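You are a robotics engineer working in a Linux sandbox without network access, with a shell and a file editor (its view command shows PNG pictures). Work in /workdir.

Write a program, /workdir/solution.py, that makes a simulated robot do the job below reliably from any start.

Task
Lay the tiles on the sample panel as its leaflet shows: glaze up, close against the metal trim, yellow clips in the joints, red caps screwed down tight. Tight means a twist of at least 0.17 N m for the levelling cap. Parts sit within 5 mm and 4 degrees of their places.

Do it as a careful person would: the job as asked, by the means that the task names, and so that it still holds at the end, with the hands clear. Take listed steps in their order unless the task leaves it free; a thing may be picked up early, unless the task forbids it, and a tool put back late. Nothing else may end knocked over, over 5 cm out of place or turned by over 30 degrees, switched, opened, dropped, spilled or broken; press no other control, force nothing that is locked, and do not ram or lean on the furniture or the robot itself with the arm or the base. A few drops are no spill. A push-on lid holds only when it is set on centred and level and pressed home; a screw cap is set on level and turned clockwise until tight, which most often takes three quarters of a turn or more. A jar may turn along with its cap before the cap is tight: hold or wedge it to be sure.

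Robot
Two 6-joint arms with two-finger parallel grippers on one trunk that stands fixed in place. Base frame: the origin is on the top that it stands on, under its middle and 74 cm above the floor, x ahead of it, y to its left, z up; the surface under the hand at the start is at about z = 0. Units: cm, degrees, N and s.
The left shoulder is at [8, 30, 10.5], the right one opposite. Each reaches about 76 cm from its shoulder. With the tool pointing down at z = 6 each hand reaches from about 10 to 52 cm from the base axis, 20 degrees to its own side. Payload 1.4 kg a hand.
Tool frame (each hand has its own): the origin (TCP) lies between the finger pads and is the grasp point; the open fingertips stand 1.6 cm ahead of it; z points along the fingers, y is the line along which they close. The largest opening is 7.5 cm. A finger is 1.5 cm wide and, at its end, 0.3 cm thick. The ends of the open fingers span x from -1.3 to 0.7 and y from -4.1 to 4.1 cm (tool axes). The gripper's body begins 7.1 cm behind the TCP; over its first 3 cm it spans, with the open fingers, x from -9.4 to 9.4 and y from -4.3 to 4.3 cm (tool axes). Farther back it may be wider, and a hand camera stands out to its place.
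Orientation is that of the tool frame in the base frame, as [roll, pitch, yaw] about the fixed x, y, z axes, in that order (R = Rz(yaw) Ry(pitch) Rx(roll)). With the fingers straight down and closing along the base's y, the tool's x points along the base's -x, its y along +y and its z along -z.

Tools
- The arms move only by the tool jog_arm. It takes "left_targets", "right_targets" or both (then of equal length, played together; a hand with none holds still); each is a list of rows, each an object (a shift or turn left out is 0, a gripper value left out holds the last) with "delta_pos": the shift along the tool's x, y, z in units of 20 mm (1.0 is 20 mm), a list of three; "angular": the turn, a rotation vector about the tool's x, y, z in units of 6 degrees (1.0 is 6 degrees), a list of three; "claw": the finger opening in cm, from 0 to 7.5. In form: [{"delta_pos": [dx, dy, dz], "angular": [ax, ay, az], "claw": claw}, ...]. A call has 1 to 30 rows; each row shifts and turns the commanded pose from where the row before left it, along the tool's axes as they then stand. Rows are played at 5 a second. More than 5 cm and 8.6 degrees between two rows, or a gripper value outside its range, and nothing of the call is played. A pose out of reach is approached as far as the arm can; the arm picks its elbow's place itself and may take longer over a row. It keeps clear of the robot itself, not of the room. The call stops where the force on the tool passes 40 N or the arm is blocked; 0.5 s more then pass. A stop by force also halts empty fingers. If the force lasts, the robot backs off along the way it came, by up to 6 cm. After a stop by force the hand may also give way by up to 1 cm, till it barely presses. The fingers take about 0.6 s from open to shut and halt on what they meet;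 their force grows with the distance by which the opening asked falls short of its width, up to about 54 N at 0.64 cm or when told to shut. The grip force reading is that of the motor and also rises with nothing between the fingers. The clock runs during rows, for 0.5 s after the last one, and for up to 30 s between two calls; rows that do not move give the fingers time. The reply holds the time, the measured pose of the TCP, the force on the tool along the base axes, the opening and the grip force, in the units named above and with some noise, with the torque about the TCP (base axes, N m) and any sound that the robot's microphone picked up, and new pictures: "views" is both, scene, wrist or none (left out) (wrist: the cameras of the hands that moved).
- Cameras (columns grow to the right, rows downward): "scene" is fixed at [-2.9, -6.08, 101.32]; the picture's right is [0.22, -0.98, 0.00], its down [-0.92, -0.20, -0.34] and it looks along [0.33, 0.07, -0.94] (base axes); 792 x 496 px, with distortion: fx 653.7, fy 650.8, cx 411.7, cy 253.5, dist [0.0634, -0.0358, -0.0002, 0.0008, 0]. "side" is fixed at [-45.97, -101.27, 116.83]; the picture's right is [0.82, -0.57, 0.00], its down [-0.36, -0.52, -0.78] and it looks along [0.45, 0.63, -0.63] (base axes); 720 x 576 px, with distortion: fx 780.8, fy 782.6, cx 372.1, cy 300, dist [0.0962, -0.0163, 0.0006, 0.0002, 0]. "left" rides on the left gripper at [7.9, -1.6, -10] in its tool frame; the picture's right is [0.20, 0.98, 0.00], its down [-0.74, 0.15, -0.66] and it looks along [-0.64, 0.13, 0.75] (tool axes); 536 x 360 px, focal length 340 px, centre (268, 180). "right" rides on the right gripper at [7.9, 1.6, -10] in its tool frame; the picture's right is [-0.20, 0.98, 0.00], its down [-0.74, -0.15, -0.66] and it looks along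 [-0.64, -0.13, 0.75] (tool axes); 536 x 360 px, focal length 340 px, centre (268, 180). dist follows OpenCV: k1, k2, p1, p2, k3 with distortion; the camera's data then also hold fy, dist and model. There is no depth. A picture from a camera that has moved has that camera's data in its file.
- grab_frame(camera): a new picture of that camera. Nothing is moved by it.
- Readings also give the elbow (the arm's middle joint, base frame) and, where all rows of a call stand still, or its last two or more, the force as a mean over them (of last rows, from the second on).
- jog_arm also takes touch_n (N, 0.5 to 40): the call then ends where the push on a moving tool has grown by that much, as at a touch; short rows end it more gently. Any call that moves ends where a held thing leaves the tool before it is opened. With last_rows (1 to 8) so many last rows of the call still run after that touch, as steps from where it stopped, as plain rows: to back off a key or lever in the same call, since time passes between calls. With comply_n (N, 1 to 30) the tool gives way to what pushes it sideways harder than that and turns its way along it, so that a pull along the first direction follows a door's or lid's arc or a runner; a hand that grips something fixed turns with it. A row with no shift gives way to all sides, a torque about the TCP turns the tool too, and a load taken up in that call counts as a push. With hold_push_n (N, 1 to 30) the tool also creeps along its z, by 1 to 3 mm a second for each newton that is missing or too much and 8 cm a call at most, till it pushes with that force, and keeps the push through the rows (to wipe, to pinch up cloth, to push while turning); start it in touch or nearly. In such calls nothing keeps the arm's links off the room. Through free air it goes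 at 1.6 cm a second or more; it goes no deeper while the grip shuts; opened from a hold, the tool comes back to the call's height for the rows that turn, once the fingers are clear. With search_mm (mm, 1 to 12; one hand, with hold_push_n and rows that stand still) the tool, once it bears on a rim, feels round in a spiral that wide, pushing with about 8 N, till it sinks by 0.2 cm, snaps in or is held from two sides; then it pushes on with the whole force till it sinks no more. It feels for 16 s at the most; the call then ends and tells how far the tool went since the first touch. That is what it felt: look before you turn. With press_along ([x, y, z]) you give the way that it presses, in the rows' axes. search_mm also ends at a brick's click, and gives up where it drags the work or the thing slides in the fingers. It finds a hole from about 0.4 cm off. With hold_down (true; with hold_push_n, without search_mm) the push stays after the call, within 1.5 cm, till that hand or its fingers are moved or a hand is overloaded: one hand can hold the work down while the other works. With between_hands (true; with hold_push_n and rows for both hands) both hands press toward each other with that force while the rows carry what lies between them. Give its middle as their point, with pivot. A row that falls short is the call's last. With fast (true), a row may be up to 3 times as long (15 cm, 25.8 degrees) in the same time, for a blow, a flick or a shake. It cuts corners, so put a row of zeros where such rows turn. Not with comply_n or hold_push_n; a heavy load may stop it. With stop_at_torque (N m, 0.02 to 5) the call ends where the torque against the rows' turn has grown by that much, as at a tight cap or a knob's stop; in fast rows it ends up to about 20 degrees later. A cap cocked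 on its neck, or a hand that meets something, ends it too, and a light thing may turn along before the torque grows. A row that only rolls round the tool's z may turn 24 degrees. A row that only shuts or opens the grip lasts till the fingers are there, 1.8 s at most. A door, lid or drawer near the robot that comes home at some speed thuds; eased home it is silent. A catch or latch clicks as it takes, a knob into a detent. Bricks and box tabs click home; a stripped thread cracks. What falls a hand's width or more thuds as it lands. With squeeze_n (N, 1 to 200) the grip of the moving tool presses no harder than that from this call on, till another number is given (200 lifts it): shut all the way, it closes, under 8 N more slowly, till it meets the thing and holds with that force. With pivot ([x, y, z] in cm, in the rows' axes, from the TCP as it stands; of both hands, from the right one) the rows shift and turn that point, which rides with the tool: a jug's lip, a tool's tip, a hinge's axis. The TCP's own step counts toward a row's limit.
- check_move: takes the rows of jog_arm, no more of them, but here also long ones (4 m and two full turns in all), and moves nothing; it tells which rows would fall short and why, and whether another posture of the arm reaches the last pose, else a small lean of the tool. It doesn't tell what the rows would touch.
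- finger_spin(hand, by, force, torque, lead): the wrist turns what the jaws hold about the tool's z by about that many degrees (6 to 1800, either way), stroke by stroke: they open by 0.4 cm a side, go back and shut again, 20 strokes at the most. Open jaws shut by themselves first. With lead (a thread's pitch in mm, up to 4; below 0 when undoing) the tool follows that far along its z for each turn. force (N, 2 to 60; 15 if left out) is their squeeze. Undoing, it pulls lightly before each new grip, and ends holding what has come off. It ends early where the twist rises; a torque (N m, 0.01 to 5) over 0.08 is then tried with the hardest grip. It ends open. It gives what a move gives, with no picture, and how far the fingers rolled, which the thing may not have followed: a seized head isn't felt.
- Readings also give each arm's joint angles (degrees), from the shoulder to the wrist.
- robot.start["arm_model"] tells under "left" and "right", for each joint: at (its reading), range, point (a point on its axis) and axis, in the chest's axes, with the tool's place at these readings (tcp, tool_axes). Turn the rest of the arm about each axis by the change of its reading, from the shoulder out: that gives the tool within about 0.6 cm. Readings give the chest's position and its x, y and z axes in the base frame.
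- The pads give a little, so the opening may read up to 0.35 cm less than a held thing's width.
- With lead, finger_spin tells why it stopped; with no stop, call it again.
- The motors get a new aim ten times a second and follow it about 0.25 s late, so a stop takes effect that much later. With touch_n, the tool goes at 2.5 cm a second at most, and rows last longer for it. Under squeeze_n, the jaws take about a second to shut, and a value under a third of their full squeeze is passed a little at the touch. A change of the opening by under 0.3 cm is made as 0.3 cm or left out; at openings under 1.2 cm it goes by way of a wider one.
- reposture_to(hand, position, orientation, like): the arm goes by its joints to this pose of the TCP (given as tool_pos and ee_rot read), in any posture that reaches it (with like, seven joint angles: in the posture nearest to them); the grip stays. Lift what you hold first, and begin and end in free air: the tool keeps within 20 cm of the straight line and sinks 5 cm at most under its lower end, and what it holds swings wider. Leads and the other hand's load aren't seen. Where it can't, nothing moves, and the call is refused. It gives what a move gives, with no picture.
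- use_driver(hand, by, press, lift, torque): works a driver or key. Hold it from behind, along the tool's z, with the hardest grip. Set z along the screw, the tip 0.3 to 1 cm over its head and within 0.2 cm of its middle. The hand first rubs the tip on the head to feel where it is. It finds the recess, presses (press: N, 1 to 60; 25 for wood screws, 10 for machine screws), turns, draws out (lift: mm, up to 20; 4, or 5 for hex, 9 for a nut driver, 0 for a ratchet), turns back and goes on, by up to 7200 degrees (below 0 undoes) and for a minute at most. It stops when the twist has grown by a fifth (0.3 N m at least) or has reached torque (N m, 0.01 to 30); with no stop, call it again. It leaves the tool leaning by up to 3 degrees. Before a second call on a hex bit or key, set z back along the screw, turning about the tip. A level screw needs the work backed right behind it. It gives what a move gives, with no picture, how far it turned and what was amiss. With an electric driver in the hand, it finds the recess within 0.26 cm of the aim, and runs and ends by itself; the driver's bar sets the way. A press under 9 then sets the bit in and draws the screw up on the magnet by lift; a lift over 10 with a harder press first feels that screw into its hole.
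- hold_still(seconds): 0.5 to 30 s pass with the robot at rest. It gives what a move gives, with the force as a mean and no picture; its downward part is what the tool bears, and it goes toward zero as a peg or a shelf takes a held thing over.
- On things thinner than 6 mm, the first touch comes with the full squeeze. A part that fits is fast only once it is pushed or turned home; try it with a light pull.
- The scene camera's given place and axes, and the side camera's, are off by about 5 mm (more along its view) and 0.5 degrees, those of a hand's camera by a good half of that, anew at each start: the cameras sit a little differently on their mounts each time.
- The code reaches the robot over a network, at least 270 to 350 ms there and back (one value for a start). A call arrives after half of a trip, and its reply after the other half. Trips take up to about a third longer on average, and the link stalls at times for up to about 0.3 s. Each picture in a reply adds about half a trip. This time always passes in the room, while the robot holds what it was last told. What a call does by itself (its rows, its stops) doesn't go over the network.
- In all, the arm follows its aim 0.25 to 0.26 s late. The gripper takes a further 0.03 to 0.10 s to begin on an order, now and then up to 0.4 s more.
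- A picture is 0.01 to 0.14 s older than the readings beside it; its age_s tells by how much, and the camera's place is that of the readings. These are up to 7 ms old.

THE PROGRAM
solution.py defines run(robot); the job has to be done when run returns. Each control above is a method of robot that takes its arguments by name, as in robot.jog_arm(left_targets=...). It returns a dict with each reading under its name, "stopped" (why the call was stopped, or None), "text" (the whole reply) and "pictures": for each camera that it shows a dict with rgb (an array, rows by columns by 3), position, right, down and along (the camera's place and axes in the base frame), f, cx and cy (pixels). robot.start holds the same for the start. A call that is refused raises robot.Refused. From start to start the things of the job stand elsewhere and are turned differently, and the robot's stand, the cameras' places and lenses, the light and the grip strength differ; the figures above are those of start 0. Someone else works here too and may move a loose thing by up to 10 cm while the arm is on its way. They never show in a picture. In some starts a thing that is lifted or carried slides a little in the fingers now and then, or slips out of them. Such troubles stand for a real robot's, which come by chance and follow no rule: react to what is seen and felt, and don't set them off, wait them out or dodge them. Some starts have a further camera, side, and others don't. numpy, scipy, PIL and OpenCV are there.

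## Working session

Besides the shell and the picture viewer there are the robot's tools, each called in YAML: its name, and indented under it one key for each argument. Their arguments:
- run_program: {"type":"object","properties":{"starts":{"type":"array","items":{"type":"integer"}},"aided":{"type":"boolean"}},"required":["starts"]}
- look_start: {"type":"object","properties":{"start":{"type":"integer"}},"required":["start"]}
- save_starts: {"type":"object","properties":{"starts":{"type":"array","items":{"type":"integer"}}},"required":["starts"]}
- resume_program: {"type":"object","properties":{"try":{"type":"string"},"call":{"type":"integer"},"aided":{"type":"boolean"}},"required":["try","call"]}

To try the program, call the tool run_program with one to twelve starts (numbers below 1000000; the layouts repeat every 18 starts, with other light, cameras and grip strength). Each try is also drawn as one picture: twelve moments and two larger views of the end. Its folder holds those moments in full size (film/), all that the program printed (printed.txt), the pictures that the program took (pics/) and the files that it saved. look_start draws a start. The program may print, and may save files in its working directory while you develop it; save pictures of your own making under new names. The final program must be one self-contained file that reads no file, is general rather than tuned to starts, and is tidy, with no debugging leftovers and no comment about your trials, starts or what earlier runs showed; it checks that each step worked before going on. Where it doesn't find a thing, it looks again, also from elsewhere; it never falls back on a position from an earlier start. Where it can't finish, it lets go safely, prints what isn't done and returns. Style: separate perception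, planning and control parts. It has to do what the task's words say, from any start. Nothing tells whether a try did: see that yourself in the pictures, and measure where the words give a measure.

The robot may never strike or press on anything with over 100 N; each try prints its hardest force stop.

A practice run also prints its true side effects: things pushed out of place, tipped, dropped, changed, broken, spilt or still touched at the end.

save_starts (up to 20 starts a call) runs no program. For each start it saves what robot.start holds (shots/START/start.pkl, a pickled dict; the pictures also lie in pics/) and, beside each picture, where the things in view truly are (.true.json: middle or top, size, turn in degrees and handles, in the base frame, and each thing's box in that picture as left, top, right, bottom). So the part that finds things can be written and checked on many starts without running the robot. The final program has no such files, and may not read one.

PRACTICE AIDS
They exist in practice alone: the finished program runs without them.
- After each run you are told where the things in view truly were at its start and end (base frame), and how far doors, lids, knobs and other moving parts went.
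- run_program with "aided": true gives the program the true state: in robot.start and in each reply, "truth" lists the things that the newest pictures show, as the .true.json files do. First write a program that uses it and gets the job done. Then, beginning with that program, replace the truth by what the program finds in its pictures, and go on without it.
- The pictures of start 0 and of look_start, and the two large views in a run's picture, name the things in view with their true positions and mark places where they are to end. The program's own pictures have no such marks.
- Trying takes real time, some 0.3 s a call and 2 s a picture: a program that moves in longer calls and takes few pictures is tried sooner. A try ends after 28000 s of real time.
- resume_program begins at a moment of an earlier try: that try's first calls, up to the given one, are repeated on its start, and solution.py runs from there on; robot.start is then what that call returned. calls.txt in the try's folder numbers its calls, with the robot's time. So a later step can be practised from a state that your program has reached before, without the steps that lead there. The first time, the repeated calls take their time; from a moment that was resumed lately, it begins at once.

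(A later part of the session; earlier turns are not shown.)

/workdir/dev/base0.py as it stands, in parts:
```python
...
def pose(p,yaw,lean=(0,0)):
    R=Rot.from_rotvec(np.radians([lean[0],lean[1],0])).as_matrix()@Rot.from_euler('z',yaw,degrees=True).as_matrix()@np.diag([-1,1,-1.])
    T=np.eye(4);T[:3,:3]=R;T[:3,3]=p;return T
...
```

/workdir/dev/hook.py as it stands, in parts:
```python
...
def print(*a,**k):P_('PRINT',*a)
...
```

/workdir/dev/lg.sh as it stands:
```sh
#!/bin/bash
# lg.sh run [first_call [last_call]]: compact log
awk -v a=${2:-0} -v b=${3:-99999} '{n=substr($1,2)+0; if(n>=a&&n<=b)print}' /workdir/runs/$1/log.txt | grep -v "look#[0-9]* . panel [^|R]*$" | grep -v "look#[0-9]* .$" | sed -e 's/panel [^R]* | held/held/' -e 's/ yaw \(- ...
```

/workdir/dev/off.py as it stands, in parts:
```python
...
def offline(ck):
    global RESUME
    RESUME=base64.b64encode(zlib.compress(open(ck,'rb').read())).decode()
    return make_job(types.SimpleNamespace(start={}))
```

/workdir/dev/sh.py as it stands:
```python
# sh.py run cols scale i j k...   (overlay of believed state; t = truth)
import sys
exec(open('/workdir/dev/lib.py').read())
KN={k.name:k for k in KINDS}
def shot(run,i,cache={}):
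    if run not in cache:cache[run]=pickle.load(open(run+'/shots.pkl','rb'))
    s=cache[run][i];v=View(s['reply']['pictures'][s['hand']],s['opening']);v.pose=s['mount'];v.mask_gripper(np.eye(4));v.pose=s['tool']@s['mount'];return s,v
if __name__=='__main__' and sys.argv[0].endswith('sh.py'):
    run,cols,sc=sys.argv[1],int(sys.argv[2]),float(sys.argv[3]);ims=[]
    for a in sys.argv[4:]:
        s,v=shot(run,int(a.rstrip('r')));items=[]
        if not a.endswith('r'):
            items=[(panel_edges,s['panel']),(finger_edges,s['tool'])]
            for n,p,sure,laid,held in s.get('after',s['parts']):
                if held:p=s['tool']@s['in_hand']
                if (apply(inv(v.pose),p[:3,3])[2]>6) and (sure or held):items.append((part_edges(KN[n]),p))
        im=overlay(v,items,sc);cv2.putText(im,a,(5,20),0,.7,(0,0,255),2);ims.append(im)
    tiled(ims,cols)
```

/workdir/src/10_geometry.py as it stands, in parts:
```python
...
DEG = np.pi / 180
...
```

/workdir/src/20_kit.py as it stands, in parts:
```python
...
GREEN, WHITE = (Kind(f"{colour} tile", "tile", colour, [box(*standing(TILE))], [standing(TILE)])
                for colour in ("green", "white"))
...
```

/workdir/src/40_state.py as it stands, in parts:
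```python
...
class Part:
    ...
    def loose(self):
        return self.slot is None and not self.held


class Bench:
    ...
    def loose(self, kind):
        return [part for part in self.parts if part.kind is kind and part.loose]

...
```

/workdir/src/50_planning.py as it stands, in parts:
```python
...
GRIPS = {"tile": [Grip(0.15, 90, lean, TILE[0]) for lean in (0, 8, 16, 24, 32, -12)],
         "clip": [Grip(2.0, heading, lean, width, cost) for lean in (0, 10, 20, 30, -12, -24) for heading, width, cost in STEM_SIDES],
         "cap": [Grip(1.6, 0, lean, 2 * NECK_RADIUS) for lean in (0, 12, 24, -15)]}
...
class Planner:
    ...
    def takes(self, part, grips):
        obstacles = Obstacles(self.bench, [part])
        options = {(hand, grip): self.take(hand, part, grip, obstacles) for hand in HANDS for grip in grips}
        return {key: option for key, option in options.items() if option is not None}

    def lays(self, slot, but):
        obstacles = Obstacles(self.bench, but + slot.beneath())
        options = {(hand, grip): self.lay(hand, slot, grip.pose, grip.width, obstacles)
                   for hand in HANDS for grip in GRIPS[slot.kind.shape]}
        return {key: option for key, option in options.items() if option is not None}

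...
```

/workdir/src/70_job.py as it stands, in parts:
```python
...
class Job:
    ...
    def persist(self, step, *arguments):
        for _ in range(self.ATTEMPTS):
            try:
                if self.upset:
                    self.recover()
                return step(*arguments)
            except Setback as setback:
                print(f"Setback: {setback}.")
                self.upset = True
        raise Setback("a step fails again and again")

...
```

run_program:
  starts: [1,2,3,4,5,6,7,8,9,10,13,14]
  aided: true

```text
start 1: the program ran to its end; ended at 1520 s after 660 calls; force stops 0; side effects: none; picture: runs/023_start1/film.png
truly, at the start (base frame, cm): tile sample panel middle [38.5, 9.5, 2.7], turned -90.0 degrees; green brick tile middle [46.0, 37.0, 2.2], turned -90.0 degrees; white brick tile middle [46.0, -18.0, 2.2], turned -90.0 degrees; white brick tile middle [37.8, -18.0, 2.2], turned -90.0 degrees; green brick tile middle [37.8, 37.0, 2.2], turned -90.0 degrees; green brick tile middle [29.6, 37.0, 2.2], turned -90.0 degrees; white brick tile middle [29.6, -18.0, 2.2], turned -90.0 degrees; levelling clip middle [22.6, 39.0, 2.9], turned 128.0 degrees; levelling clip middle [21.8, 31.0, 2.9], turned 168.0 degrees; levelling clip middle [15.2, 14.6, 2.0], turned 4.0 degrees; levelling clip middle [21.6, 14.3, 2.9], turned -166.0 degrees; levelling cap middle [21.6, 7.6, 2.4], turned 87.0 degrees; levelling cap middle [18.8, -2.7, 2.2], turned -149.0 degrees; levelling cap middle [23.3, -9.4, 2.4], turned 8.0 degrees; levelling cap middle [7.8, -9.5, 1.5], turned -79.0 degrees; tile sample kit board middle [34.5, 9.5, 0.9], turned -90.0 degrees
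truly, at the end (base frame, cm): tile sample panel middle [38.6, 9.6, 2.7], turned -90.0 degrees; green brick tile middle [32.5, 17.1, 3.9], turned 89.0 degrees; white brick tile middle [44.6, 1.6, 3.9], turned -90.0 degrees; white brick tile middle [34.1, 2.0, 3.9], turned -90.0 degrees; green brick tile middle [44.3, 16.6, 3.9], turned 90.0 degrees; green brick tile middle [39.4, 1.9, 3.9], turned 91.0 degrees; white brick tile middle [38.3, 21.1, 4.5], turned -90.0 degrees; levelling clip middle [36.8, -1.1, 5.1], turned 89.0 degrees; levelling clip middle [35.7, 14.2, 5.1], turned 92.0 degrees; levelling clip middle [42.0, 5.0, 5.1], turned -90.0 degrees; levelling clip middle [22.4, 7.3, 2.9], turned 166.0 degrees; levelling cap middle [22.4, 7.3, 4.0], turned 29.0 degrees; levelling cap middle [18.7, -2.6, 2.2], turned -147.0 degrees; levelling cap middle [23.3, -9.4, 2.4], turned 8.0 degrees; levelling cap middle [7.8, -9.5, 1.5], turned -79.0 degrees; wax tin middle [23.0, 73.5, 1.0], turned -90.0 degrees
[660 1520] PRINT done 10

start 2: the program ran to its end; ended at 1104 s after 558 calls; force stops 0; side effects: none; picture: runs/023_start2/film.png
truly, at the start (base frame, cm): tile sample panel middle [38.5, 9.5, 2.7], turned -90.0 degrees; green brick tile middle [46.0, 37.0, 2.2], turned -90.0 degrees; white brick tile middle [46.0, -18.0, 2.2], turned -90.0 degrees; white brick tile middle [37.8, -18.0, 2.2], turned -90.0 degrees; green brick tile middle [37.8, 37.0, 2.2], turned -90.0 degrees; green brick tile middle [29.6, 37.0, 2.2], turned -90.0 degrees; white brick tile middle [29.6, -18.0, 2.2], turned -90.0 degrees; levelling clip middle [17.4, 32.1, 2.4], turned -74.0 degrees; levelling clip middle [17.1, 26.1, 2.4], turned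 -42.0 degrees; levelling clip middle [23.0, 21.5, 2.9], turned -90.0 degrees; levelling clip middle [15.3, 15.8, 0.9], turned 166.0 degrees; levelling cap middle [18.7, 4.6, 2.2], turned -8.0 degrees; levelling cap middle [9.1, -0.6, 1.5], turned -15.0 degrees; levelling cap middle [20.0, -13.5, 2.4], turned -135.0 degrees; levelling cap middle [23.1, -22.3, 2.4], turned 25.0 degrees; tile sample kit board middle [34.5, 9.5, 0.9], turned -90.0 degrees
truly, at the end (base frame, cm): tile sample panel middle [38.5, 9.7, 2.7], turned -90.0 degrees; green brick tile middle [39.3, 1.6, 3.9], turned 90.0 degrees; white brick tile middle [44.5, 2.1, 3.9], turned -90.0 degrees; white brick tile middle [37.8, -17.9, 2.2], turned -90.0 degrees; green brick tile middle [37.5, 36.3, 2.2], turned -89.0 degrees; green brick tile middle [44.6, 17.4, 3.9], turned 90.0 degrees; white brick tile middle [39.3, 17.4, 3.9], turned -91.0 degrees; levelling clip middle [17.2, 32.1, 2.4], turned -75.0 degrees; levelling clip middle [41.9, 20.3, 5.1], turned 90.0 degrees; levelling clip middle [41.9, 5.0, 5.1], turned -90.0 degrees; levelling clip middle [15.3, 15.8, 0.9], turned 166.0 degrees; levelling cap middle [18.7, 4.6, 2.2], turned -7.0 degrees; levelling cap middle [9.1, -0.6, 1.5], turned -15.0 degrees; levelling cap middle [20.0, -13.4, 2.4], turned -135.0 degrees; levelling cap middle [23.1, -22.2, 2.4], turned 25.0 degrees; wax tin middle [23.0, 73.5, 1.0], turned -90.0 degrees
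[558 1104] PRINT done 5

start 3: the program ran to its end; ended at 786 s after 387 calls; force stops 0; side effects: none; picture: runs/023_start3/film.png
truly, at the start (base frame, cm): tile sample panel middle [38.5, 9.5, 2.7], turned -90.0 degrees; green brick tile middle [46.0, 37.0, 2.2], turned -90.0 degrees; white brick tile middle [46.0, -18.0, 2.2], turned -90.0 degrees; white brick tile middle [37.8, -18.0, 2.2], turned -90.0 degrees; green brick tile middle [37.8, 37.0, 2.2], turned -90.0 degrees; green brick tile middle [29.6, 37.0, 2.2], turned -90.0 degrees; white brick tile middle [29.6, -18.0, 2.2], turned -90.0 degrees; levelling clip middle [17.3, 38.7, 2.0], turned 64.0 degrees; levelling clip middle [23.1, 33.3, 2.9], turned 113.0 degrees; levelling clip middle [12.4, 12.6, 2.0], turned -143.0 degrees; levelling clip middle [24.4, 19.6, 2.9], turned -164.0 degrees; levelling cap middle [21.4, 5.8, 2.4], turned 149.0 degrees; levelling cap middle [23.0, -1.5, 2.4], turned -90.0 degrees; levelling cap middle [20.7, -7.8, 2.4], turned 35.0 degrees; levelling cap middle [9.7, -6.2, 1.5], turned 56.0 degrees; tile sample kit board middle [34.5, 9.5, 0.9], turned -90.0 degrees
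truly, at the end (base frame, cm): tile sample panel middle [38.5, 9.5, 2.7], turned -90.0 degrees; green brick tile middle [39.3, 1.9, 3.9], turned 91.0 degrees; white brick tile middle [44.5, 1.9, 3.9], turned -90.0 degrees; white brick tile middle [37.8, -18.0, 2.2], turned -90.0 degrees; green brick tile middle [37.8, 37.0, 2.2], turned -90.0 degrees; green brick tile middle [44.6, 17.2, 3.9], turned 90.0 degrees; white brick tile middle [39.4, 17.2, 3.9], turned -89.0 degrees; levelling clip middle [36.8, 14.1, 5.1], turned -90.0 degrees; levelling clip middle [42.0, 20.2, 5.1], turned 90.0 degrees; levelling clip middle [34.0, 14.1, 5.3], turned -90.0 degrees; levelling clip middle [41.8, 4.9, 5.1], turned 90.0 degrees; levelling cap middle [21.4, 5.8, 2.4], turned 149.0 degrees; levelling cap middle [23.0, -1.5, 2.4], turned -90.0 degrees; levelling cap middle [20.7, -7.8, 2.4], turned 35.0 degrees; levelling cap middle [9.7, -6.2, 1.5], turned 56.0 degrees; wax tin middle [23.0, 73.5, 1.0], turned -90.0 degrees
[387 786] PRINT done 6

start 4: the program ran to its end; ended at 526 s after 255 calls; force stops 0; side effects: none; picture: runs/023_start4/film.png
truly, at the start (base frame, cm): tile sample panel middle [38.5, 9.5, 2.7], turned -90.0 degrees; green brick tile middle [46.0, 37.0, 2.2], turned -90.0 degrees; white brick tile middle [46.0, -18.0, 2.2], turned -90.0 degrees; white brick tile middle [37.8, -18.0, 2.2], turned -90.0 degrees; green brick tile middle [37.8, 37.0, 2.2], turned -90.0 degrees; green brick tile middle [29.6, 37.0, 2.2], turned -90.0 degrees; white brick tile middle [29.6, -18.0, 2.2], turned -90.0 degrees; levelling clip middle [22.0, 37.3, 2.9], turned -85.0 degrees; levelling clip middle [18.1, 24.9, 2.6], turned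 -119.0 degrees; levelling clip middle [13.2, 16.4, 2.0], turned 173.0 degrees; levelling clip middle [23.0, 15.5, 2.9], turned -90.0 degrees; levelling cap middle [18.7, 3.9, 2.2], turned 112.0 degrees; levelling cap middle [8.3, 6.2, 1.5], turned 72.0 degrees; levelling cap middle [15.1, -4.9, 1.5], turned -100.0 degrees; levelling cap middle [7.6, -9.3, 1.5], turned -78.0 degrees; tile sample kit board middle [34.5, 9.5, 0.9], turned -90.0 degrees
truly, at the end (base frame, cm): tile sample panel middle [38.5, 9.5, 2.7], turned -90.0 degrees; green brick tile middle [46.0, 37.0, 2.2], turned -90.0 degrees; white brick tile middle [44.5, 1.8, 3.9], turned -90.0 degrees; white brick tile middle [37.8, -18.0, 2.2], turned -90.0 degrees; green brick tile middle [44.6, 17.2, 3.9], turned 90.0 degrees; green brick tile middle [29.6, 37.0, 2.2], turned -90.0 degrees; white brick tile middle [39.2, 16.3, 3.9], turned -90.0 degrees; levelling clip middle [22.0, 37.3, 2.9], turned -85.0 degrees; levelling clip middle [18.0, 24.9, 2.5], turned -119.0 degrees; levelling clip middle [41.9, 20.2, 5.1], turned 90.0 degrees; levelling clip middle [39.8, 4.8, 5.1], turned -90.0 degrees; levelling cap middle [18.7, 3.9, 2.2], turned 112.0 degrees; levelling cap middle [8.3, 6.2, 1.5], turned 72.0 degrees; levelling cap middle [15.1, -4.9, 1.5], turned -100.0 degrees; levelling cap middle [7.6, -9.3, 1.5], turned -78.0 degrees; wax tin middle [23.0, 73.5, 1.0], turned -90.0 degrees
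[255 526] PRINT done 4

start 5: the program ran to its end; ended at 398 s after 193 calls; force stops 0; side effects: none; picture: runs/023_start5/film.png
truly, at the start (base frame, cm): tile sample panel middle [38.5, 9.5, 2.7], turned -90.0 degrees; green brick tile middle [46.0, 37.0, 2.2], turned -90.0 degrees; white brick tile middle [46.0, -18.0, 2.2], turned -90.0 degrees; white brick tile middle [37.8, -18.0, 2.2], turned -90.0 degrees; green brick tile middle [37.8, 37.0, 2.2], turned -90.0 degrees; green brick tile middle [29.6, 37.0, 2.2], turned -90.0 degrees; white brick tile middle [29.6, -18.0, 2.2], turned -90.0 degrees; levelling clip middle [21.8, 37.2, 2.9], turned -19.0 degrees; levelling clip middle [17.3, 30.0, 2.4], turned 121.0 degrees; levelling clip middle [17.0, 22.1, 2.3], turned -35.0 degrees; levelling clip middle [19.9, 15.7, 2.9], turned -55.0 degrees; levelling cap middle [10.8, 8.6, 1.5], turned -11.0 degrees; levelling cap middle [11.9, -3.1, 1.5], turned -44.0 degrees; levelling cap middle [20.0, -14.1, 2.4], turned 39.0 degrees; levelling cap middle [23.0, -21.0, 2.4], turned -13.0 degrees; tile sample kit board middle [34.5, 9.5, 0.9], turned -90.0 degrees
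truly, at the end (base frame, cm): tile sample panel middle [38.5, 9.5, 2.7], turned -90.0 degrees; green brick tile middle [46.0, 37.0, 2.2], turned -90.0 degrees; white brick tile middle [46.0, -18.0, 2.2], turned -90.0 degrees; white brick tile middle [44.5, 2.2, 3.9], turned -90.0 degrees; green brick tile middle [44.6, 17.2, 3.9], turned 90.0 degrees; green brick tile middle [29.6, 37.0, 2.2], turned -90.0 degrees; white brick tile middle [37.8, 36.7, 2.2], turned 90.0 degrees; levelling clip middle [21.8, 37.2, 2.9], turned -19.0 degrees; levelling clip middle [17.3, 30.0, 2.4], turned 121.0 degrees; levelling clip middle [17.0, 22.1, 2.3], turned -34.0 degrees; levelling clip middle [41.9, 20.1, 5.1], turned -90.0 degrees; levelling cap middle [10.8, 8.6, 1.5], turned -11.0 degrees; levelling cap middle [11.7, -4.1, 1.5], turned -41.0 degrees; levelling cap middle [20.0, -14.1, 2.4], turned 39.0 degrees; levelling cap middle [23.0, -21.0, 2.4], turned -13.0 degrees; wax tin middle [23.0, 73.5, 1.0], turned -90.0 degrees
[193 398] PRINT done 3

start 6: the program ran to its end; ended at 1483 s after 679 calls; force stops 0; side effects: none; picture: runs/023_start6/film.png
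truly, at the start (base frame, cm): tile sample panel middle [38.5, 4.5, 2.7], turned -90.0 degrees; green brick tile middle [46.0, 32.0, 2.2], turned -90.0 degrees; white brick tile middle [46.0, -23.0, 2.2], turned -90.0 degrees; white brick tile middle [37.8, -23.0, 2.2], turned -90.0 degrees; green brick tile middle [37.8, 32.0, 2.2], turned -90.0 degrees; green brick tile middle [29.6, 32.0, 2.2], turned -90.0 degrees; white brick tile middle [29.6, -23.0, 2.2], turned -90.0 degrees; levelling clip middle [17.6, 33.9, 2.5], turned -38.0 degrees; levelling clip middle [20.6, 28.9, 2.9], turned 79.0 degrees; levelling clip middle [20.4, 15.4, 2.9], turned -173.0 degrees; levelling clip middle [12.8, 9.9, 2.0], turned -179.0 degrees; levelling cap middle [23.0, 0.5, 2.4], turned -90.0 degrees; levelling cap middle [11.0, -0.9, 1.5], turned 111.0 degrees; levelling cap middle [18.0, -12.3, 2.0], turned -90.0 degrees; levelling cap middle [20.5, -23.1, 2.4], turned -122.0 degrees; tile sample kit board middle [34.5, 4.5, 0.9], turned -90.0 degrees
truly, at the end (base frame, cm): tile sample panel middle [38.6, 4.5, 2.7], turned -90.0 degrees; green brick tile middle [34.1, 12.2, 3.9], turned 90.0 degrees; white brick tile middle [39.4, 12.2, 3.9], turned -88.0 degrees; white brick tile middle [44.6, -3.2, 3.9], turned -90.0 degrees; green brick tile middle [39.3, -3.0, 3.9], turned 90.0 degrees; green brick tile middle [44.6, 12.2, 3.9], turned 90.0 degrees; white brick tile middle [34.0, -3.0, 3.9], turned -92.0 degrees; levelling clip middle [36.8, 9.2, 5.1], turned -93.0 degrees; levelling clip middle [42.0, 15.2, 5.1], turned -92.0 degrees; levelling clip middle [42.0, -0.1, 5.1], turned 87.0 degrees; levelling clip middle [36.6, -6.1, 5.1], turned 87.0 degrees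; levelling cap middle [42.0, 15.2, 5.8], turned -150.0 degrees; levelling cap middle [36.8, 9.2, 5.8], turned 66.0 degrees; levelling cap middle [42.0, -0.1, 5.8], turned -71.0 degrees; levelling cap middle [36.6, -6.1, 5.8], turned -89.0 degrees; brown mailer right inner wall middle [10.3, 75.9, 0.2], turned to 0.0 degrees (shut 90.0, open 0.0)
truly, parts that move: brown mailer right inner wall turns from 90 (shut) to 0 (open) degrees: 0 at the start, 0 to 0 on the way, 0 at the end
[679 1482] PRINT done 14

start 7: the program ran to its end; ended at 1421 s after 664 calls; force stops 0; side effects: none; picture: runs/023_start7/film.png
truly, at the start (base frame, cm): tile sample panel middle [38.5, 9.5, 2.7], turned -90.0 degrees; green brick tile middle [46.0, 37.0, 2.2], turned -90.0 degrees; white brick tile middle [46.0, -18.0, 2.2], turned -90.0 degrees; white brick tile middle [37.8, -18.0, 2.2], turned -90.0 degrees; green brick tile middle [37.8, 37.0, 2.2], turned -90.0 degrees; green brick tile middle [29.6, 37.0, 2.2], turned -90.0 degrees; white brick tile middle [29.6, -18.0, 2.2], turned -90.0 degrees; levelling clip middle [18.6, 32.4, 2.7], turned 128.0 degrees; levelling clip middle [23.0, 27.5, 2.9], turned -90.0 degrees; levelling clip middle [21.9, 20.7, 2.9], turned -123.0 degrees; levelling clip middle [24.5, 12.3, 2.9], turned -96.0 degrees; levelling cap middle [23.1, 2.3, 2.4], turned 73.0 degrees; levelling cap middle [12.4, -2.0, 1.5], turned -56.0 degrees; levelling cap middle [11.9, -11.5, 1.5], turned -15.0 degrees; levelling cap middle [23.4, -19.3, 2.4], turned 18.0 degrees; tile sample kit board middle [34.5, 9.5, 0.9], turned -90.0 degrees
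truly, at the end (base frame, cm): tile sample panel middle [38.6, 9.6, 2.7], turned -90.0 degrees; green brick tile middle [39.3, 1.8, 3.9], turned 90.0 degrees; white brick tile middle [44.6, 1.8, 3.9], turned -90.0 degrees; white brick tile middle [33.8, 2.1, 3.9], turned -93.0 degrees; green brick tile middle [34.0, 17.3, 3.9], turned 90.0 degrees; green brick tile middle [44.6, 17.2, 3.9], turned 90.0 degrees; white brick tile middle [39.4, 17.1, 3.9], turned -88.0 degrees; levelling clip middle [41.9, 20.2, 5.1], turned 89.0 degrees; levelling clip middle [36.8, 14.2, 5.1], turned -93.0 degrees; levelling clip middle [42.0, 4.9, 5.1], turned 88.0 degrees; levelling clip middle [36.4, -1.1, 5.1], turned -93.0 degrees; levelling cap middle [36.8, 14.2, 5.8], turned 11.0 degrees; levelling cap middle [41.9, 20.2, 5.8], turned -100.0 degrees; levelling cap middle [42.0, 4.9, 5.8], turned -8.0 degrees; levelling cap middle [36.4, -1.1, 5.8], turned 15.0 degrees; wax tin middle [23.0, 73.5, 1.0], turned -90.0 degrees
[664 1421] PRINT done 14

start 8: the program ran to its end; ended at 757 s after 341 calls; force stops 0; side effects: none; picture: runs/023_start8/film.png
truly, at the start (base frame, cm): tile sample panel middle [38.5, -0.5, 2.7], turned -90.0 degrees; green brick tile middle [46.0, 27.0, 2.2], turned -90.0 degrees; white brick tile middle [46.0, -28.0, 2.2], turned -90.0 degrees; white brick tile middle [37.8, -28.0, 2.2], turned -90.0 degrees; green brick tile middle [37.8, 27.0, 2.2], turned -90.0 degrees; green brick tile middle [29.6, 27.0, 2.2], turned -90.0 degrees; white brick tile middle [29.6, -28.0, 2.2], turned -90.0 degrees; levelling clip middle [13.6, 21.8, 2.0], turned 143.0 degrees; levelling clip middle [24.4, 13.9, 2.9], turned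 31.0 degrees; levelling clip middle [14.4, 11.5, 2.0], turned -116.0 degrees; levelling clip middle [13.1, -1.5, 2.0], turned -34.0 degrees; levelling cap middle [20.3, -4.2, 2.4], turned -171.0 degrees; levelling cap middle [20.4, -12.7, 2.4], turned -40.0 degrees; levelling cap middle [20.1, -24.7, 2.4], turned 38.0 degrees; levelling cap middle [23.0, -35.8, 2.4], turned 150.0 degrees; tile sample kit board middle [34.5, -0.5, 0.9], turned -90.0 degrees
truly, at the end (base frame, cm): tile sample panel middle [38.5, -0.5, 2.7], turned -90.0 degrees; green brick tile middle [44.6, 7.2, 3.9], turned -90.0 degrees; white brick tile middle [39.4, 7.1, 3.9], turned -89.0 degrees; white brick tile middle [44.5, -7.9, 3.9], turned -90.0 degrees; green brick tile middle [39.2, -8.1, 3.9], turned -91.0 degrees; green brick tile middle [29.6, 27.0, 2.2], turned -90.0 degrees; white brick tile middle [29.6, -28.0, 2.2], turned -90.0 degrees; levelling clip middle [13.6, 21.8, 2.0], turned 143.0 degrees; levelling clip middle [36.8, 4.1, 5.1], turned -90.0 degrees; levelling clip middle [41.9, -5.2, 5.1], turned -90.0 degrees; levelling clip middle [42.0, 10.2, 5.1], turned -90.0 degrees; levelling cap middle [20.3, -4.2, 2.4], turned -171.0 degrees; levelling cap middle [20.4, -12.7, 2.4], turned -40.0 degrees; levelling cap middle [20.1, -24.7, 2.4], turned 38.0 degrees; levelling cap middle [23.0, -35.8, 2.4], turned 150.0 degrees; wax tin middle [23.0, 63.5, 1.0], turned -90.0 degrees
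[341 757] PRINT done 7

start 9: the program ran to its end; ended at 576 s after 273 calls; force stops 0; side effects: none; picture: runs/023_start9/film.png
truly, at the start (base frame, cm): tile sample panel middle [38.5, 9.5, 2.7], turned -90.0 degrees; green brick tile middle [46.0, 37.0, 2.2], turned -90.0 degrees; white brick tile middle [46.0, -18.0, 2.2], turned -90.0 degrees; white brick tile middle [37.8, -18.0, 2.2], turned -90.0 degrees; green brick tile middle [37.8, 37.0, 2.2], turned -90.0 degrees; green brick tile middle [29.6, 37.0, 2.2], turned -90.0 degrees; white brick tile middle [29.6, -18.0, 2.2], turned -90.0 degrees; levelling clip middle [20.2, 35.3, 2.9], turned 102.0 degrees; levelling clip middle [17.2, 26.7, 2.3], turned -68.0 degrees; levelling clip middle [18.1, 20.4, 2.5], turned -94.0 degrees; levelling clip middle [16.0, 13.2, 0.9], turned 170.0 degrees; levelling cap middle [23.0, 5.5, 2.4], turned -90.0 degrees; levelling cap middle [19.6, -1.9, 2.4], turned 50.0 degrees; levelling cap middle [21.7, -9.2, 2.4], turned 126.0 degrees; levelling cap middle [20.2, -16.3, 2.4], turned 107.0 degrees; tile sample kit board middle [34.5, 9.5, 0.9], turned -90.0 degrees
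truly, at the end (base frame, cm): tile sample panel middle [38.5, 9.5, 2.7], turned -90.0 degrees; green brick tile middle [39.3, 1.8, 3.9], turned 90.0 degrees; white brick tile middle [46.0, -18.0, 2.2], turned -90.0 degrees; white brick tile middle [44.6, 2.2, 3.9], turned -90.0 degrees; green brick tile middle [37.8, 37.0, 2.2], turned -90.0 degrees; green brick tile middle [44.6, 17.2, 3.9], turned 90.0 degrees; white brick tile middle [39.4, 17.2, 3.9], turned -89.0 degrees; levelling clip middle [41.9, 20.2, 5.1], turned -89.0 degrees; levelling clip middle [36.7, 14.1, 5.1], turned 90.0 degrees; levelling clip middle [41.9, 4.9, 5.1], turned -90.0 degrees; levelling clip middle [9.8, -1.1, 2.0], turned -120.0 degrees; levelling cap middle [23.0, 5.5, 2.4], turned -90.0 degrees; levelling cap middle [19.6, -1.9, 2.4], turned 50.0 degrees; levelling cap middle [21.7, -9.2, 2.4], turned 126.0 degrees; levelling cap middle [20.2, -16.3, 2.4], turned 107.0 degrees; wax tin middle [23.0, 73.5, 1.0], turned -90.0 degrees
[273 554] PRINT done 7

start 10: the program ran to its end; ended at 1369 s after 672 calls; force stops 0; side effects: none; picture: runs/023_start10/film.png
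truly, at the start (base frame, cm): tile sample panel middle [38.5, 4.5, 2.7], turned -90.0 degrees; green brick tile middle [46.0, 32.0, 2.2], turned -90.0 degrees; white brick tile middle [46.0, -23.0, 2.2], turned -90.0 degrees; white brick tile middle [37.8, -23.0, 2.2], turned -90.0 degrees; green brick tile middle [37.8, 32.0, 2.2], turned -90.0 degrees; green brick tile middle [29.6, 32.0, 2.2], turned -90.0 degrees; white brick tile middle [29.6, -23.0, 2.2], turned -90.0 degrees; levelling clip middle [22.4, 32.9, 2.9], turned 25.0 degrees; levelling clip middle [23.0, 22.5, 2.9], turned -90.0 degrees; levelling clip middle [24.6, 12.2, 2.9], turned 4.0 degrees; levelling clip middle [18.0, 8.4, 2.5], turned 103.0 degrees; levelling cap middle [24.7, 2.8, 2.4], turned -137.0 degrees; levelling cap middle [10.8, 2.0, 1.5], turned 105.0 degrees; levelling cap middle [23.9, -9.9, 2.4], turned -153.0 degrees; levelling cap middle [13.5, -9.5, 1.5], turned -127.0 degrees; tile sample kit board middle [34.5, 4.5, 0.9], turned -90.0 degrees
truly, at the end (base frame, cm): tile sample panel middle [38.5, 4.6, 2.7], turned -90.0 degrees; green brick tile middle [39.4, -3.3, 3.9], turned 90.0 degrees; white brick tile middle [39.2, 12.2, 3.9], turned -89.0 degrees; white brick tile middle [44.6, -2.9, 3.9], turned -90.0 degrees; green brick tile middle [44.5, 12.2, 3.9], turned 90.0 degrees; green brick tile middle [33.9, 12.3, 3.9], turned 90.0 degrees; white brick tile middle [34.0, -2.7, 3.9], turned -90.0 degrees; levelling clip middle [42.0, -0.1, 5.1], turned -90.0 degrees; levelling clip middle [36.5, 9.2, 5.1], turned -90.0 degrees; levelling clip middle [41.9, 15.2, 5.1], turned -93.0 degrees; levelling clip middle [36.7, -6.1, 5.1], turned 90.0 degrees; levelling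 cap middle [22.3, 5.0, 2.4], turned -122.0 degrees; levelling cap middle [41.9, 15.2, 5.8], turned 63.0 degrees; levelling cap middle [23.9, -9.9, 2.4], turned -153.0 degrees; levelling cap middle [13.5, -9.5, 1.5], turned -127.0 degrees; wax tin middle [23.0, 68.5, 1.0], turned -90.0 degrees
[672 1368] PRINT done 10

start 13: the program ran to its end; ended at 1031 s after 521 calls; force stops 0; side effects: none; picture: runs/023_start13/film.png
truly, at the start (base frame, cm): tile sample panel middle [38.5, 19.5, 2.7], turned -90.0 degrees; green brick tile middle [46.0, 47.0, 2.2], turned -90.0 degrees; white brick tile middle [46.0, -8.0, 2.2], turned -90.0 degrees; white brick tile middle [37.8, -8.0, 2.2], turned -90.0 degrees; green brick tile middle [37.8, 47.0, 2.2], turned -90.0 degrees; green brick tile middle [29.6, 47.0, 2.2], turned -90.0 degrees; white brick tile middle [29.6, -8.0, 2.2], turned -90.0 degrees; levelling clip middle [21.7, 47.8, 2.9], turned 6.0 degrees; levelling clip middle [23.0, 42.1, 2.9], turned 43.0 degrees; levelling clip middle [23.0, 36.0, 2.9], turned 176.0 degrees; levelling clip middle [25.3, 25.8, 2.9], turned -18.0 degrees; levelling cap middle [23.0, 17.6, 2.4], turned 151.0 degrees; levelling cap middle [20.0, 9.0, 2.4], turned 171.0 degrees; levelling cap middle [13.9, 4.9, 1.5], turned 118.0 degrees; levelling cap middle [8.0, -6.6, 1.5], turned 152.0 degrees; wax tin middle [23.0, 83.5, 1.0], turned -90.0 degrees
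truly, at the end (base frame, cm): tile sample panel middle [38.5, 19.7, 2.7], turned -90.0 degrees; green brick tile middle [46.0, 47.1, 2.2], turned -90.0 degrees; white brick tile middle [46.0, -7.9, 2.2], turned -90.0 degrees; white brick tile middle [39.2, 27.4, 3.9], turned -90.0 degrees; green brick tile middle [39.3, 11.4, 3.9], turned 91.0 degrees; green brick tile middle [44.6, 27.3, 3.9], turned 90.0 degrees; white brick tile middle [44.5, 12.1, 3.9], turned -90.0 degrees; levelling clip middle [21.7, 47.9, 2.9], turned 6.0 degrees; levelling clip middle [41.9, 15.1, 5.1], turned -90.0 degrees; levelling clip middle [23.0, 36.1, 2.9], turned 176.0 degrees; levelling clip middle [41.8, 30.4, 5.1], turned -90.0 degrees; levelling cap middle [23.0, 17.7, 2.4], turned 151.0 degrees; levelling cap middle [20.0, 9.1, 2.4], turned 171.0 degrees; levelling cap middle [13.9, 4.9, 1.5], turned 118.0 degrees; levelling cap middle [8.0, -6.6, 1.5], turned 152.0 degrees; wax tin middle [23.0, 83.5, 1.0], turned -90.0 degrees
[521 1031] PRINT done 5

start 14: the program ran to its end; ended at 1090 s after 538 calls; force stops 0; side effects: none; picture: runs/023_start14/film.png
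truly, at the start (base frame, cm): tile sample panel middle [38.7, 12.0, 2.7], turned -90.0 degrees; green brick tile middle [46.1, 39.5, 2.2], turned -90.0 degrees; white brick tile middle [46.3, -15.5, 2.2], turned -90.0 degrees; white brick tile middle [38.1, -15.5, 2.2], turned -90.0 degrees; green brick tile middle [37.9, 39.5, 2.2], turned -90.0 degrees; green brick tile middle [29.7, 39.5, 2.2], turned -90.0 degrees; white brick tile middle [29.9, -15.5, 2.2], turned -90.0 degrees; levelling clip middle [18.6, 39.8, 2.6], turned -135.0 degrees; levelling clip middle [22.6, 27.1, 2.9], turned 127.0 degrees; levelling clip middle [13.3, 19.0, 2.0], turned -156.0 degrees; levelling clip middle [19.8, 16.1, 2.9], turned -149.0 degrees; levelling cap middle [24.2, 6.0, 2.4], turned 121.0 degrees; levelling cap middle [8.2, 6.0, 1.5], turned -31.0 degrees; levelling cap middle [23.3, -6.0, 2.4], turned -90.0 degrees; levelling cap middle [22.5, -20.8, 2.4], turned -55.0 degrees; tile sample kit board middle [34.7, 12.0, 0.9], turned -90.0 degrees
truly, at the end (base frame, cm): tile sample panel middle [38.7, 12.3, 2.7], turned -90.0 degrees; green brick tile middle [39.5, 4.2, 3.9], turned 90.0 degrees; white brick tile middle [44.7, 4.5, 3.9], turned -90.0 degrees; white brick tile middle [38.1, -15.4, 2.2], turned -90.0 degrees; green brick tile middle [44.8, 20.0, 3.9], turned 90.0 degrees; green brick tile middle [29.7, 39.6, 2.2], turned -90.0 degrees; white brick tile middle [39.5, 19.9, 3.9], turned -90.0 degrees; levelling clip middle [18.4, 39.9, 2.6], turned -136.0 degrees; levelling clip middle [42.1, 23.0, 5.1], turned 90.0 degrees; levelling clip middle [13.3, 19.0, 2.0], turned -156.0 degrees; levelling clip middle [42.1, 7.6, 5.1], turned 90.0 degrees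; levelling cap middle [24.2, 6.0, 2.4], turned 121.0 degrees; levelling cap middle [8.2, 6.0, 1.5], turned -31.0 degrees; levelling cap middle [23.3, -6.0, 2.4], turned -90.0 degrees; levelling cap middle [22.5, -20.8, 2.4], turned -55.0 degrees; wax tin middle [23.0, 73.5, 1.0], turned -90.0 degrees
[538 1090] PRINT done 5
```

```bash
cd /workdir; for s in 1 2 3 4 5 6 7 8 9 10 13 14; do echo "--- $s"; grep -E "PRINT|STOP st.*(left the|force|block)" runs/023_start$s/log.txt | sed -e 's/PRINT //' -e 's/Setback: //' | python -c "
import sys,re
p=None;n=0;o=[]
for l in sys.stdin:
    m=re.match(r'\[(\d+) \d+\] (.*)',l)
    if not m:continue
    if m[2]==p:o[-1]+=' +'+m[1]
    else:o.append(m[1]+' '+m[2][:110]);p=m[2]
print('\n'.join(o))"; done
```

```text
--- 1
442 the cap of row 1, left does not become tight.
449 the cap of row 1, left is not seen where it was laid.
508 the cap of row 1, left does not become tight.
515 the cap of row 1, left is not seen where it was laid.
591 the cap of row 1, left does not become tight.
598 the cap of row 1, left is not seen where it was laid.
623 the cap does not go over the stem. +650
650 Giving up a step fails again and again
660 done 10
--- 2
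156 the white tile cannot be laid as it is held.
193 the white tile of row 2, left is not seen where it was laid.
233 the green tile does not come to its place.
310 the green tile of row 2, right does not come to its place. +351 +392 +433 +473 +514 +555
555 Giving up a step fails again and again
558 done 5
--- 3
155 the white tile cannot be laid as it is held.
259 the green tile of row 2, right does not come to its place.
291 the clip of row 2, left is not seen where it was laid. +318
328 no loose clip is found. +339 +350 +361 +372 +383
383 Giving up a step fails again and again
387 done 6
--- 4
152 the white tile cannot be laid as it is held.
186 the white tile of row 2, left cannot be reached for a push. +199 +212 +224 +235 +241 +252
252 Giving up a step fails again and again
255 done 4
--- 5
57 the white tile cannot be laid as it is held.
153 the right hand is held up. +163 +168
172 no clear path is found. +175 +178 +181 +184
184 Giving up a step fails again and again
193 done 3
--- 6
259 the clip of row 2, right is not seen where it was laid.
268 the clip is not where it was.
522 the cap of row 1, right is not seen where it was laid.
679 done 14
--- 7
294 STOP stopped in row 11 (left hand): the held thing left the tool; the commanded pose is now the measured one
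294 the left arm stopped: stopped in row 11 (left hand): the held thing left the tool; the commanded pose is now t
664 done 14
--- 8
204 the green tile does not come to its place.
280 the right hand is held up. +288 +296 +304 +312 +320 +328 +336
336 Giving up a step fails again and again
341 done 7
--- 9
256 no clear path is found. +263 +268 +269 +270 +271 +272 +273
273 Giving up a step fails again and again
273 done 7
--- 10
458 the cap of row 1, left is not seen where it was laid.
478 the cap is not seen in the hand. +506 +534
569 the cap does not go over the stem. +602
630 the cap is not seen in the hand.
662 the cap does not go over the stem.
662 Giving up a step fails again and again
672 done 10
--- 13
104 the white tile of row 1, right does not come to its place.
222 the green tile cannot be laid as it is held.
295 the green tile of row 2, right does not come to its place. +332 +369 +406 +443 +480 +518
518 Giving up a step fails again and again
521 done 5
--- 14
248 the green tile of row 2, right does not come to its place. +289 +330 +371 +412 +453 +494 +535
535 Giving up a step fails again and again
538 done 5
```

```bash
cd /workdir && for a in "3 143 175" "5 44 75"; do set -- $a; echo "--- $1"; W=150 dev/lg.sh 023_start$1 $2 $3; done; echo; W=150 dev/lg.sh 023_start14 205 262; python dev/hist.py 023_start14 190 262 | cut -c1-150; cat dev/off.py dev/mt.py
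```

```text
--- 3
[145 284] locate clip sd [0.02 0.02 0.02] 40/54 d [0.03 0.01] est-true [0.05 0.07 0.03] true [-5.2 -20. 5.1] 90 ERR [0.03 -0.03] 0.2
[145 284] == checkpoint clip of row 1, right
[145 284] take white tile left [29.38 -18.13 1.7] lean 24 w 5.0
[147 288] measure white tile True 98/98 d [0.01 -0.15 0.4 0.12 -0.1 -0.1] est-true [-0.11 -0.52 0.35] true [-17.5 -42.8 2.2] -90 tilt 0
[153 296] look#36 l | held 64/66 d [-0.38 -0. -0.16 -0.64 0.18 0.07] est-true [-0.11 -0.9 0.48] true [-17.7 -42.4 2.9] yaw -90 tilt 1
[155 302] look#37 l panel 76/111 REJ corr [-0. -0. 0.01 -0.05 0.02 0.] | held 64/68 d [0.21 -0. -0.1 -0.33 -0.38 0.12] est-true [-0.01 -0.38 -0.1] tru
[155 302] PRINT Setback: the white tile cannot be laid as it is held.
[155 302] relax lag [0.12 -0.01 0.2 -0.49 -0.35 0.08] F [0.2, 0.4, -1.5] load at [-9.21 -8.08 4.75]
[158 305] look#38 l held 55/65 d [-0.03 -0. -0.01 -0.84 -0.43 0.49] est-true [-0.12 -0.49 -0.02] true [-9.5 -7.6 6.8] yaw -91 tilt 3
[161 316] relax lag [-0.15 0.27 -0.67 0.96 0.88 0.39] F [-0.3, -1.6, 2.5] load at [-17.56 12.27 1.88]
[164 321] put aside white tile [29.65 37.21 1.93] tilt 1
[166 324] scan gr?(46,38,1.7) gr?(38,38,1.7) wh?(30,36,1.7) wh?(38,-18,1.7) cl(13,13,-0.0) cl(17,40,-0.0) ca?(21,6,0.9) ca?(23,-1,0.9) ca?(20,-8,0.9) 
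[166 324] take white tile left [29.63 36.38 1.7] lean -0 w 5.0
[168 329] measure white tile True 91/91 d [-0.06 0.32 -0.04 0.04 0. -0.76] est-true [-0.11 0.34 -0.09] true [-17.5 11.3 2.2] 89 tilt 0
[173 337] look#40 l | held 60/60 d [-0.03 0.01 0.1 -0.1 -0.6 -0.31] est-true [-0.13 0.37 -0.05] true [-17.8 11.2 3.] yaw 89 tilt 1
--- 5
[46 100] advance short 0.00 lag [-0.07 0.86 -0.26 1.47 0.37 0.34] F [1.2, -2.1, 1.4]
[49 104] locate green tile sd [0.02 0.03 0.02] 83/88 d [-0.01 0.03] est-true [-0.08 0.1 -0.02] true [-2.5 -7.6 3.9] 90 ERR [-0.05 0.03] -0.1
[49 104] == checkpoint green tile of row 1, left
[49 104] take white tile left [28.63 -17.63 1.7] lean 32 w 5.0
[51 109] measure white tile True 104/118 d [-0.21 -0.56 0.23 0.13 -0.06 0.4] est-true [-0.11 -0.71 0.18] true [-17.5 -42.8 2.2] -90 tilt 0
[57 118] look#14 l | held 69/70 d [0.29 -0.05 -0.89 0.63 -1.1 0.12] est-true [-0.12 -0.04 0.36] true [-17.8 -42.3 2.7] yaw -90 tilt 2
[57 118] PRINT Setback: the white tile cannot be laid as it is held.
[57 118] relax lag [0.18 -0.5 1.18 -1.65 -0.64 -0.06] F [-0.1, 0.4, -1.6] load at [-17.92 -42.33 2.61]
[60 122] look#15 l | held 69/70 d [0. 0. -0.01 0.16 0. -0.07] est-true [-0.09 0.04 0.35] true [-18.1 -41.9 4.3] yaw -90 tilt 3
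[64 134] relax lag [-0.14 0.54 -0.24 1.2 0.66 0.31] F [-1.2, -1.2, 1.5] load at [-9.32 12.27 1.82]
[67 139] put aside white tile [36.57 37.48 1.81] tilt 0
[69 142] scan gr?(44,37,1.7) gr?(28,37,1.7) wh?(36,37,1.7) wh?(37,-18,1.7) wh?(45,-17,1.4) cl?(18,16,0.9) cl?(16,22,0.0) cl?(16,30,-0.0) cl?(20,37,0.9
[69 142] take white tile right [36.88 -17.63 1.7] lean 16 w 5.0
[71 151] measure white tile True 95/95 d [-0.23 0.01 -0.16 0.02 0.05 0.61] est-true [-0.08 -0.17 -0.21] true [-9.3 -42.8 2.2] -90 tilt 0

[206 412] locate green tile sd [0.02 0.02 0.02] 45/54 d [-0.28 0.] est-true [-0.01 -0.29 -0.02] true [-8.1 -23.3 3.9] 90 ERR [-0.28 -0.76] -0.3
[210 420] advance short 0.06 lag [0.74 0.04 -0.42 -0.09 -0.29 0.01] F [-1.6, 0.5, 0.9]
[213 424] locate green tile sd [0.02 0.02 0.02] 50/57 d [-0.03 0.] est-true [-0.06 -0.29 -0.02] true [-7.8 -23.3 3.9] 90 ERR [-0.03 -0.76] -0.1
[215 428] locate green tile sd [0.02 0.03 0.02] 87/88 d [0.08 0.34] est-true [0.02 0.05 -0.01] true [-7.8 -23.3 3.9] 90 ERR [0.05 -0.42] 0.3
[219 437] advance short 0.41 lag [0.06 1.79 -0.12 2.8 0.61 0.31] F [1.7, -4.7, 0.3]
[222 441] locate green tile sd [0.02 0.03 0.02] 88/88 d [0.02 -0.] est-true [0.04 0.05 -0.01] true [-7.8 -23.3 3.9] 90 ERR [0.07 -0.42] 0.4
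[226 449] advance short 0.42 lag [0.04 1.76 -0.2 3.05 0.86 0.29] F [-0.4, -3.7, -0.4]
[229 454] locate green tile sd [0.02 0.03 0.02] 87/87 d [0. -0.] est-true [0.05 0.05 -0.01] true [-7.8 -23.3 3.9] 90 ERR [0.08 -0.42] 0.4
[233 463] advance short 0.44 lag [-0.03 1.79 0.04 2.77 0.53 0.34] F [0.0, -3.0, -1.0]
[236 467] locate green tile sd [0.02 0.03 0.02] 86/87 d [-0.01 0.02] est-true [0.03 0.15 -0.01] true [-7.8 -23.4 3.9] 90 ERR [0.06 -0.42] 0.3
[240 476] advance short 0.37 lag [0.08 1.74 0.32 2.55 0.49 0.41] F [2.3, -5.5, -0.5]
[243 480] locate green tile sd [0.02 0.03 0.02] 86/87 d [-0.01 -0.05] est-true [0.02 0.15 -0.01] true [-7.8 -23.4 3.9] 90 ERR [0.05 -0.42] 0.4
[247 488] advance short 0.41 lag [0.01 1.73 0.25 2.69 0.65 0.27] F [0.4, -4.1, -0.6]
[248 491] PRINT Setback: the green tile of row 2, right does not come to its place.
[248 491] relax lag [0.02 -0.15 0.39 -0.28 -0.42 0.03] F [-2.2, 2.0, -0.5] load at [-7.68 -31.47 5.17]
[252 500] scan wh?(37,-14,1.7) ca?(23,7,0.9) ca?(22,-5,0.9) ca(7,7,-0.0) ca?(21,-19,0.9)
[254 510] locate green tile sd [0.02 0.02 0.02] 52/58 d [-0.08 0.] est-true [-0.06 0.21 -0.02] true [-7.8 -23.4 3.9] 90 ERR [-0.03 -0.36] -0.1
[256 515] locate green tile sd [0.02 0.03 0.02] 87/87 d [0.11 -0.05] est-true [0.05 0.16 -0.01] true [-7.8 -23.4 3.9] 90 ERR [0.08 -0.41] 0.4
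[260 523] advance short 0.39 lag [0.11 1.68 0.37 2.61 0.4 0.48] F [0.8, -3.5, -1.1]
192 T2R(-1.2 -0.4 0 tilt1)
194 T2R(-1.2 -0.5 0)
195 T2R(-1.1 -0.5 0 tilt1)
197 T2R(-1.1 -0.5 0)
202 T2R(-0.4 -0.5 0) c1R(-0.4 -0.1 0)
203 T2R(-0.2 -0.4 0) c1R(-0.2 -0.1 0)
204 c1R(-0.1 -0.1 0)
208 T2R(0 -0.4 0) c1R(0 -0.1 0)
209 T2R(0.1 -0.4 0) c1R(0.1 -0.1 0)
219 c1R(0.1 0 0)
232 PANEL 38.7 12.1 -90 T2R(0.1 -0.5 0) T1R(0 -0.2 0) T1L(0.1 0 0) T2L(0.1 -0.1 0) c1L(0.1 0 0) c1R(0.1 -0.1 0)
239 T2L(0.1 0 0)
END T1L(0.1 0 0) T1R(0 -0.2 0) T2L(0.1 -0.1 0) T2R(0.1 -0.5 0) c1L(0.1 0 0) c1R(0.1 -0.1 0)
# offline job from a checkpoint
exec(open('/workdir/dev/lib.py').read())
RESUME=None
exec(open('/workdir/dev/hook.py').read())
def offline(ck):
    global RESUME
    RESUME=base64.b64encode(zlib.compress(open(ck,'rb').read())).decode()
    return make_job(types.SimpleNamespace(start={}))
# mt.py cols scale run:shot[:p] ...  edge matches of laid parts (and panel with :p), of loose sure parts with :l
import sys
exec(open('/workdir/dev/sh.py').read().split("if __name__")[0])
ims=[]
for a in sys.argv[3:]:
    a=a.split(':');s,v=shot('runs/'+a[0],int(a[1]));mode=a[2] if len(a)>2 else ''
    parts=[(KN[n],s['tool']@s['in_hand'] if h else p,laid,h,su) for n,p,su,laid,h in s.get('after',s['parts'])];parts=[q for q in parts if q[2] or q[3] or ('l' in mode and q[4])]
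    def bl(but):return [(s['panel'],*t) for t in TRIMS]+[(q[1],lo-.04,hi+.04) for q in parts if q is not but for lo,hi in q[0].boxes]
    def edges(view,_):
        out=[]
        for q in parts+([None] if 'p' in mode else []):
            pose=s['panel'] if q is None else q[1];b=bl(q)
            if apply(inv(v.pose),pose[:3,3])[2]<5 and q is not None:continue
            for P,D,c in (panel_edges if q is None else part_edges(q[0],b))(view,pose):
                W=apply(pose,P);k=~hidden(view.pose[:3,3],W,b);out.append((W[k],(D@pose[:3,:3].T)[k],c))
        return out
    im=matches(v,edges,np.eye(4),(),float(sys.argv[2]));cv2.putText(im,':'.join(a),(5,20),0,.6,(0,0,255),2);ims.append(im)
tiled(ims,int(sys.argv[1]))
```

```bash
cd /workdir && python dev/tr.py runs/023_start5 50 58 | sed -e 's/ T \[.*w / w /' | cut -c1-170; cat > dev/t.py <<'E'
exec(open('/workdir/dev/off.py').read())
job=offline('/workdir/runs/023_start5/ck_049.pkl');pl=job.planner
parts=job.bench.loose(WHITE)
for s in [s for s in job.slots if s.kind is WHITE]:
    L=pl.lays(s,parts);print(s,{(h[0],round(-np.arcsin(g.pose[2,0])/DEG)):round(c[0],1) for (h,g),c in L.items()})
for p in parts:
    L=pl.takes(p,GRIPS['tile']);print(p.pose[:3,3],{(h[0],round(-np.arcsin(g.pose[2,0])/DEG)):round(c[0],1) for (h,g),c in L.items()})
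E
python dev/t.py; python dev/mt.py 3 0.8 023_start5:13:l 023_start5:14 023_start3:37:p
```

```text
50 jog_ar l 15  7.2 t 108.9 [29.48, -15.17, 6.15] [-176.4, 33.4, 92.3] lag [-0.05 -0.12  0.42] [-0.3 -0.2 -0.3] F [1.2, -2.0, 0.3] w 7.2 0.1 
51 grab_frame {'camera': 'left'}
52 jog_ar l 6   t 111.7 [29.15, -16.92, 5.17] [-176.5, 33.8, 91.8] lag [ 0.04 -0.18 -0.22] [ 0.3 -0.2  0.5] F [-1.9, 2.7, -1.5] w 7.2 0.2 
53 jog_ar l 4   t 113.4 [29.36, -17.84, 3.88] [-177.2, 33.1, 92.2] lag [-0.11 -0.04 -0.26] [-0.   0.1  0.2] F [0.7, -0.6, 0.2] w 7.2 0.0 
54 jog_ar l 1   t 114.4 [29.22, -17.75, 3.47] [-176.8, 33.1, 92.4] lag [-0.09 -0.02  0.12] [-0.3  0.1  0. ] F [1.3, -1.4, 0.6] w 7.2 0.0 
55 jog_ar l 1  0.0 t 116.2 [29.16, -17.66, 3.34] [-176.9, 32.9, 92.3] lag [-0.03 -0.11  0.25] [-0.5  0.2  0. ] F [0.2, 0.3, 0.3] w 4.97 53.7 
56 jog_ar l 5   t 118.0 [28.95, -17.27, 3.91] [-176.0, 31.7, 92.9] lag [ 0.18 -0.5   1.18] [-1.6 -0.6 -0.1] F [-0.1, 0.4, -1.6] w 4.97 53.4 
57 grab_frame {'camera': 'left'}
58 jog_ar l 3   t 120.0 [28.85, -17.13, 3.68] [-176.0, 31.2, 92.8] lag [ 0.1  -0.14  0.23] [-0.5 -0.   0.1] F [-0.2, 0.3, -1.7] w 4.97 54.4 
```

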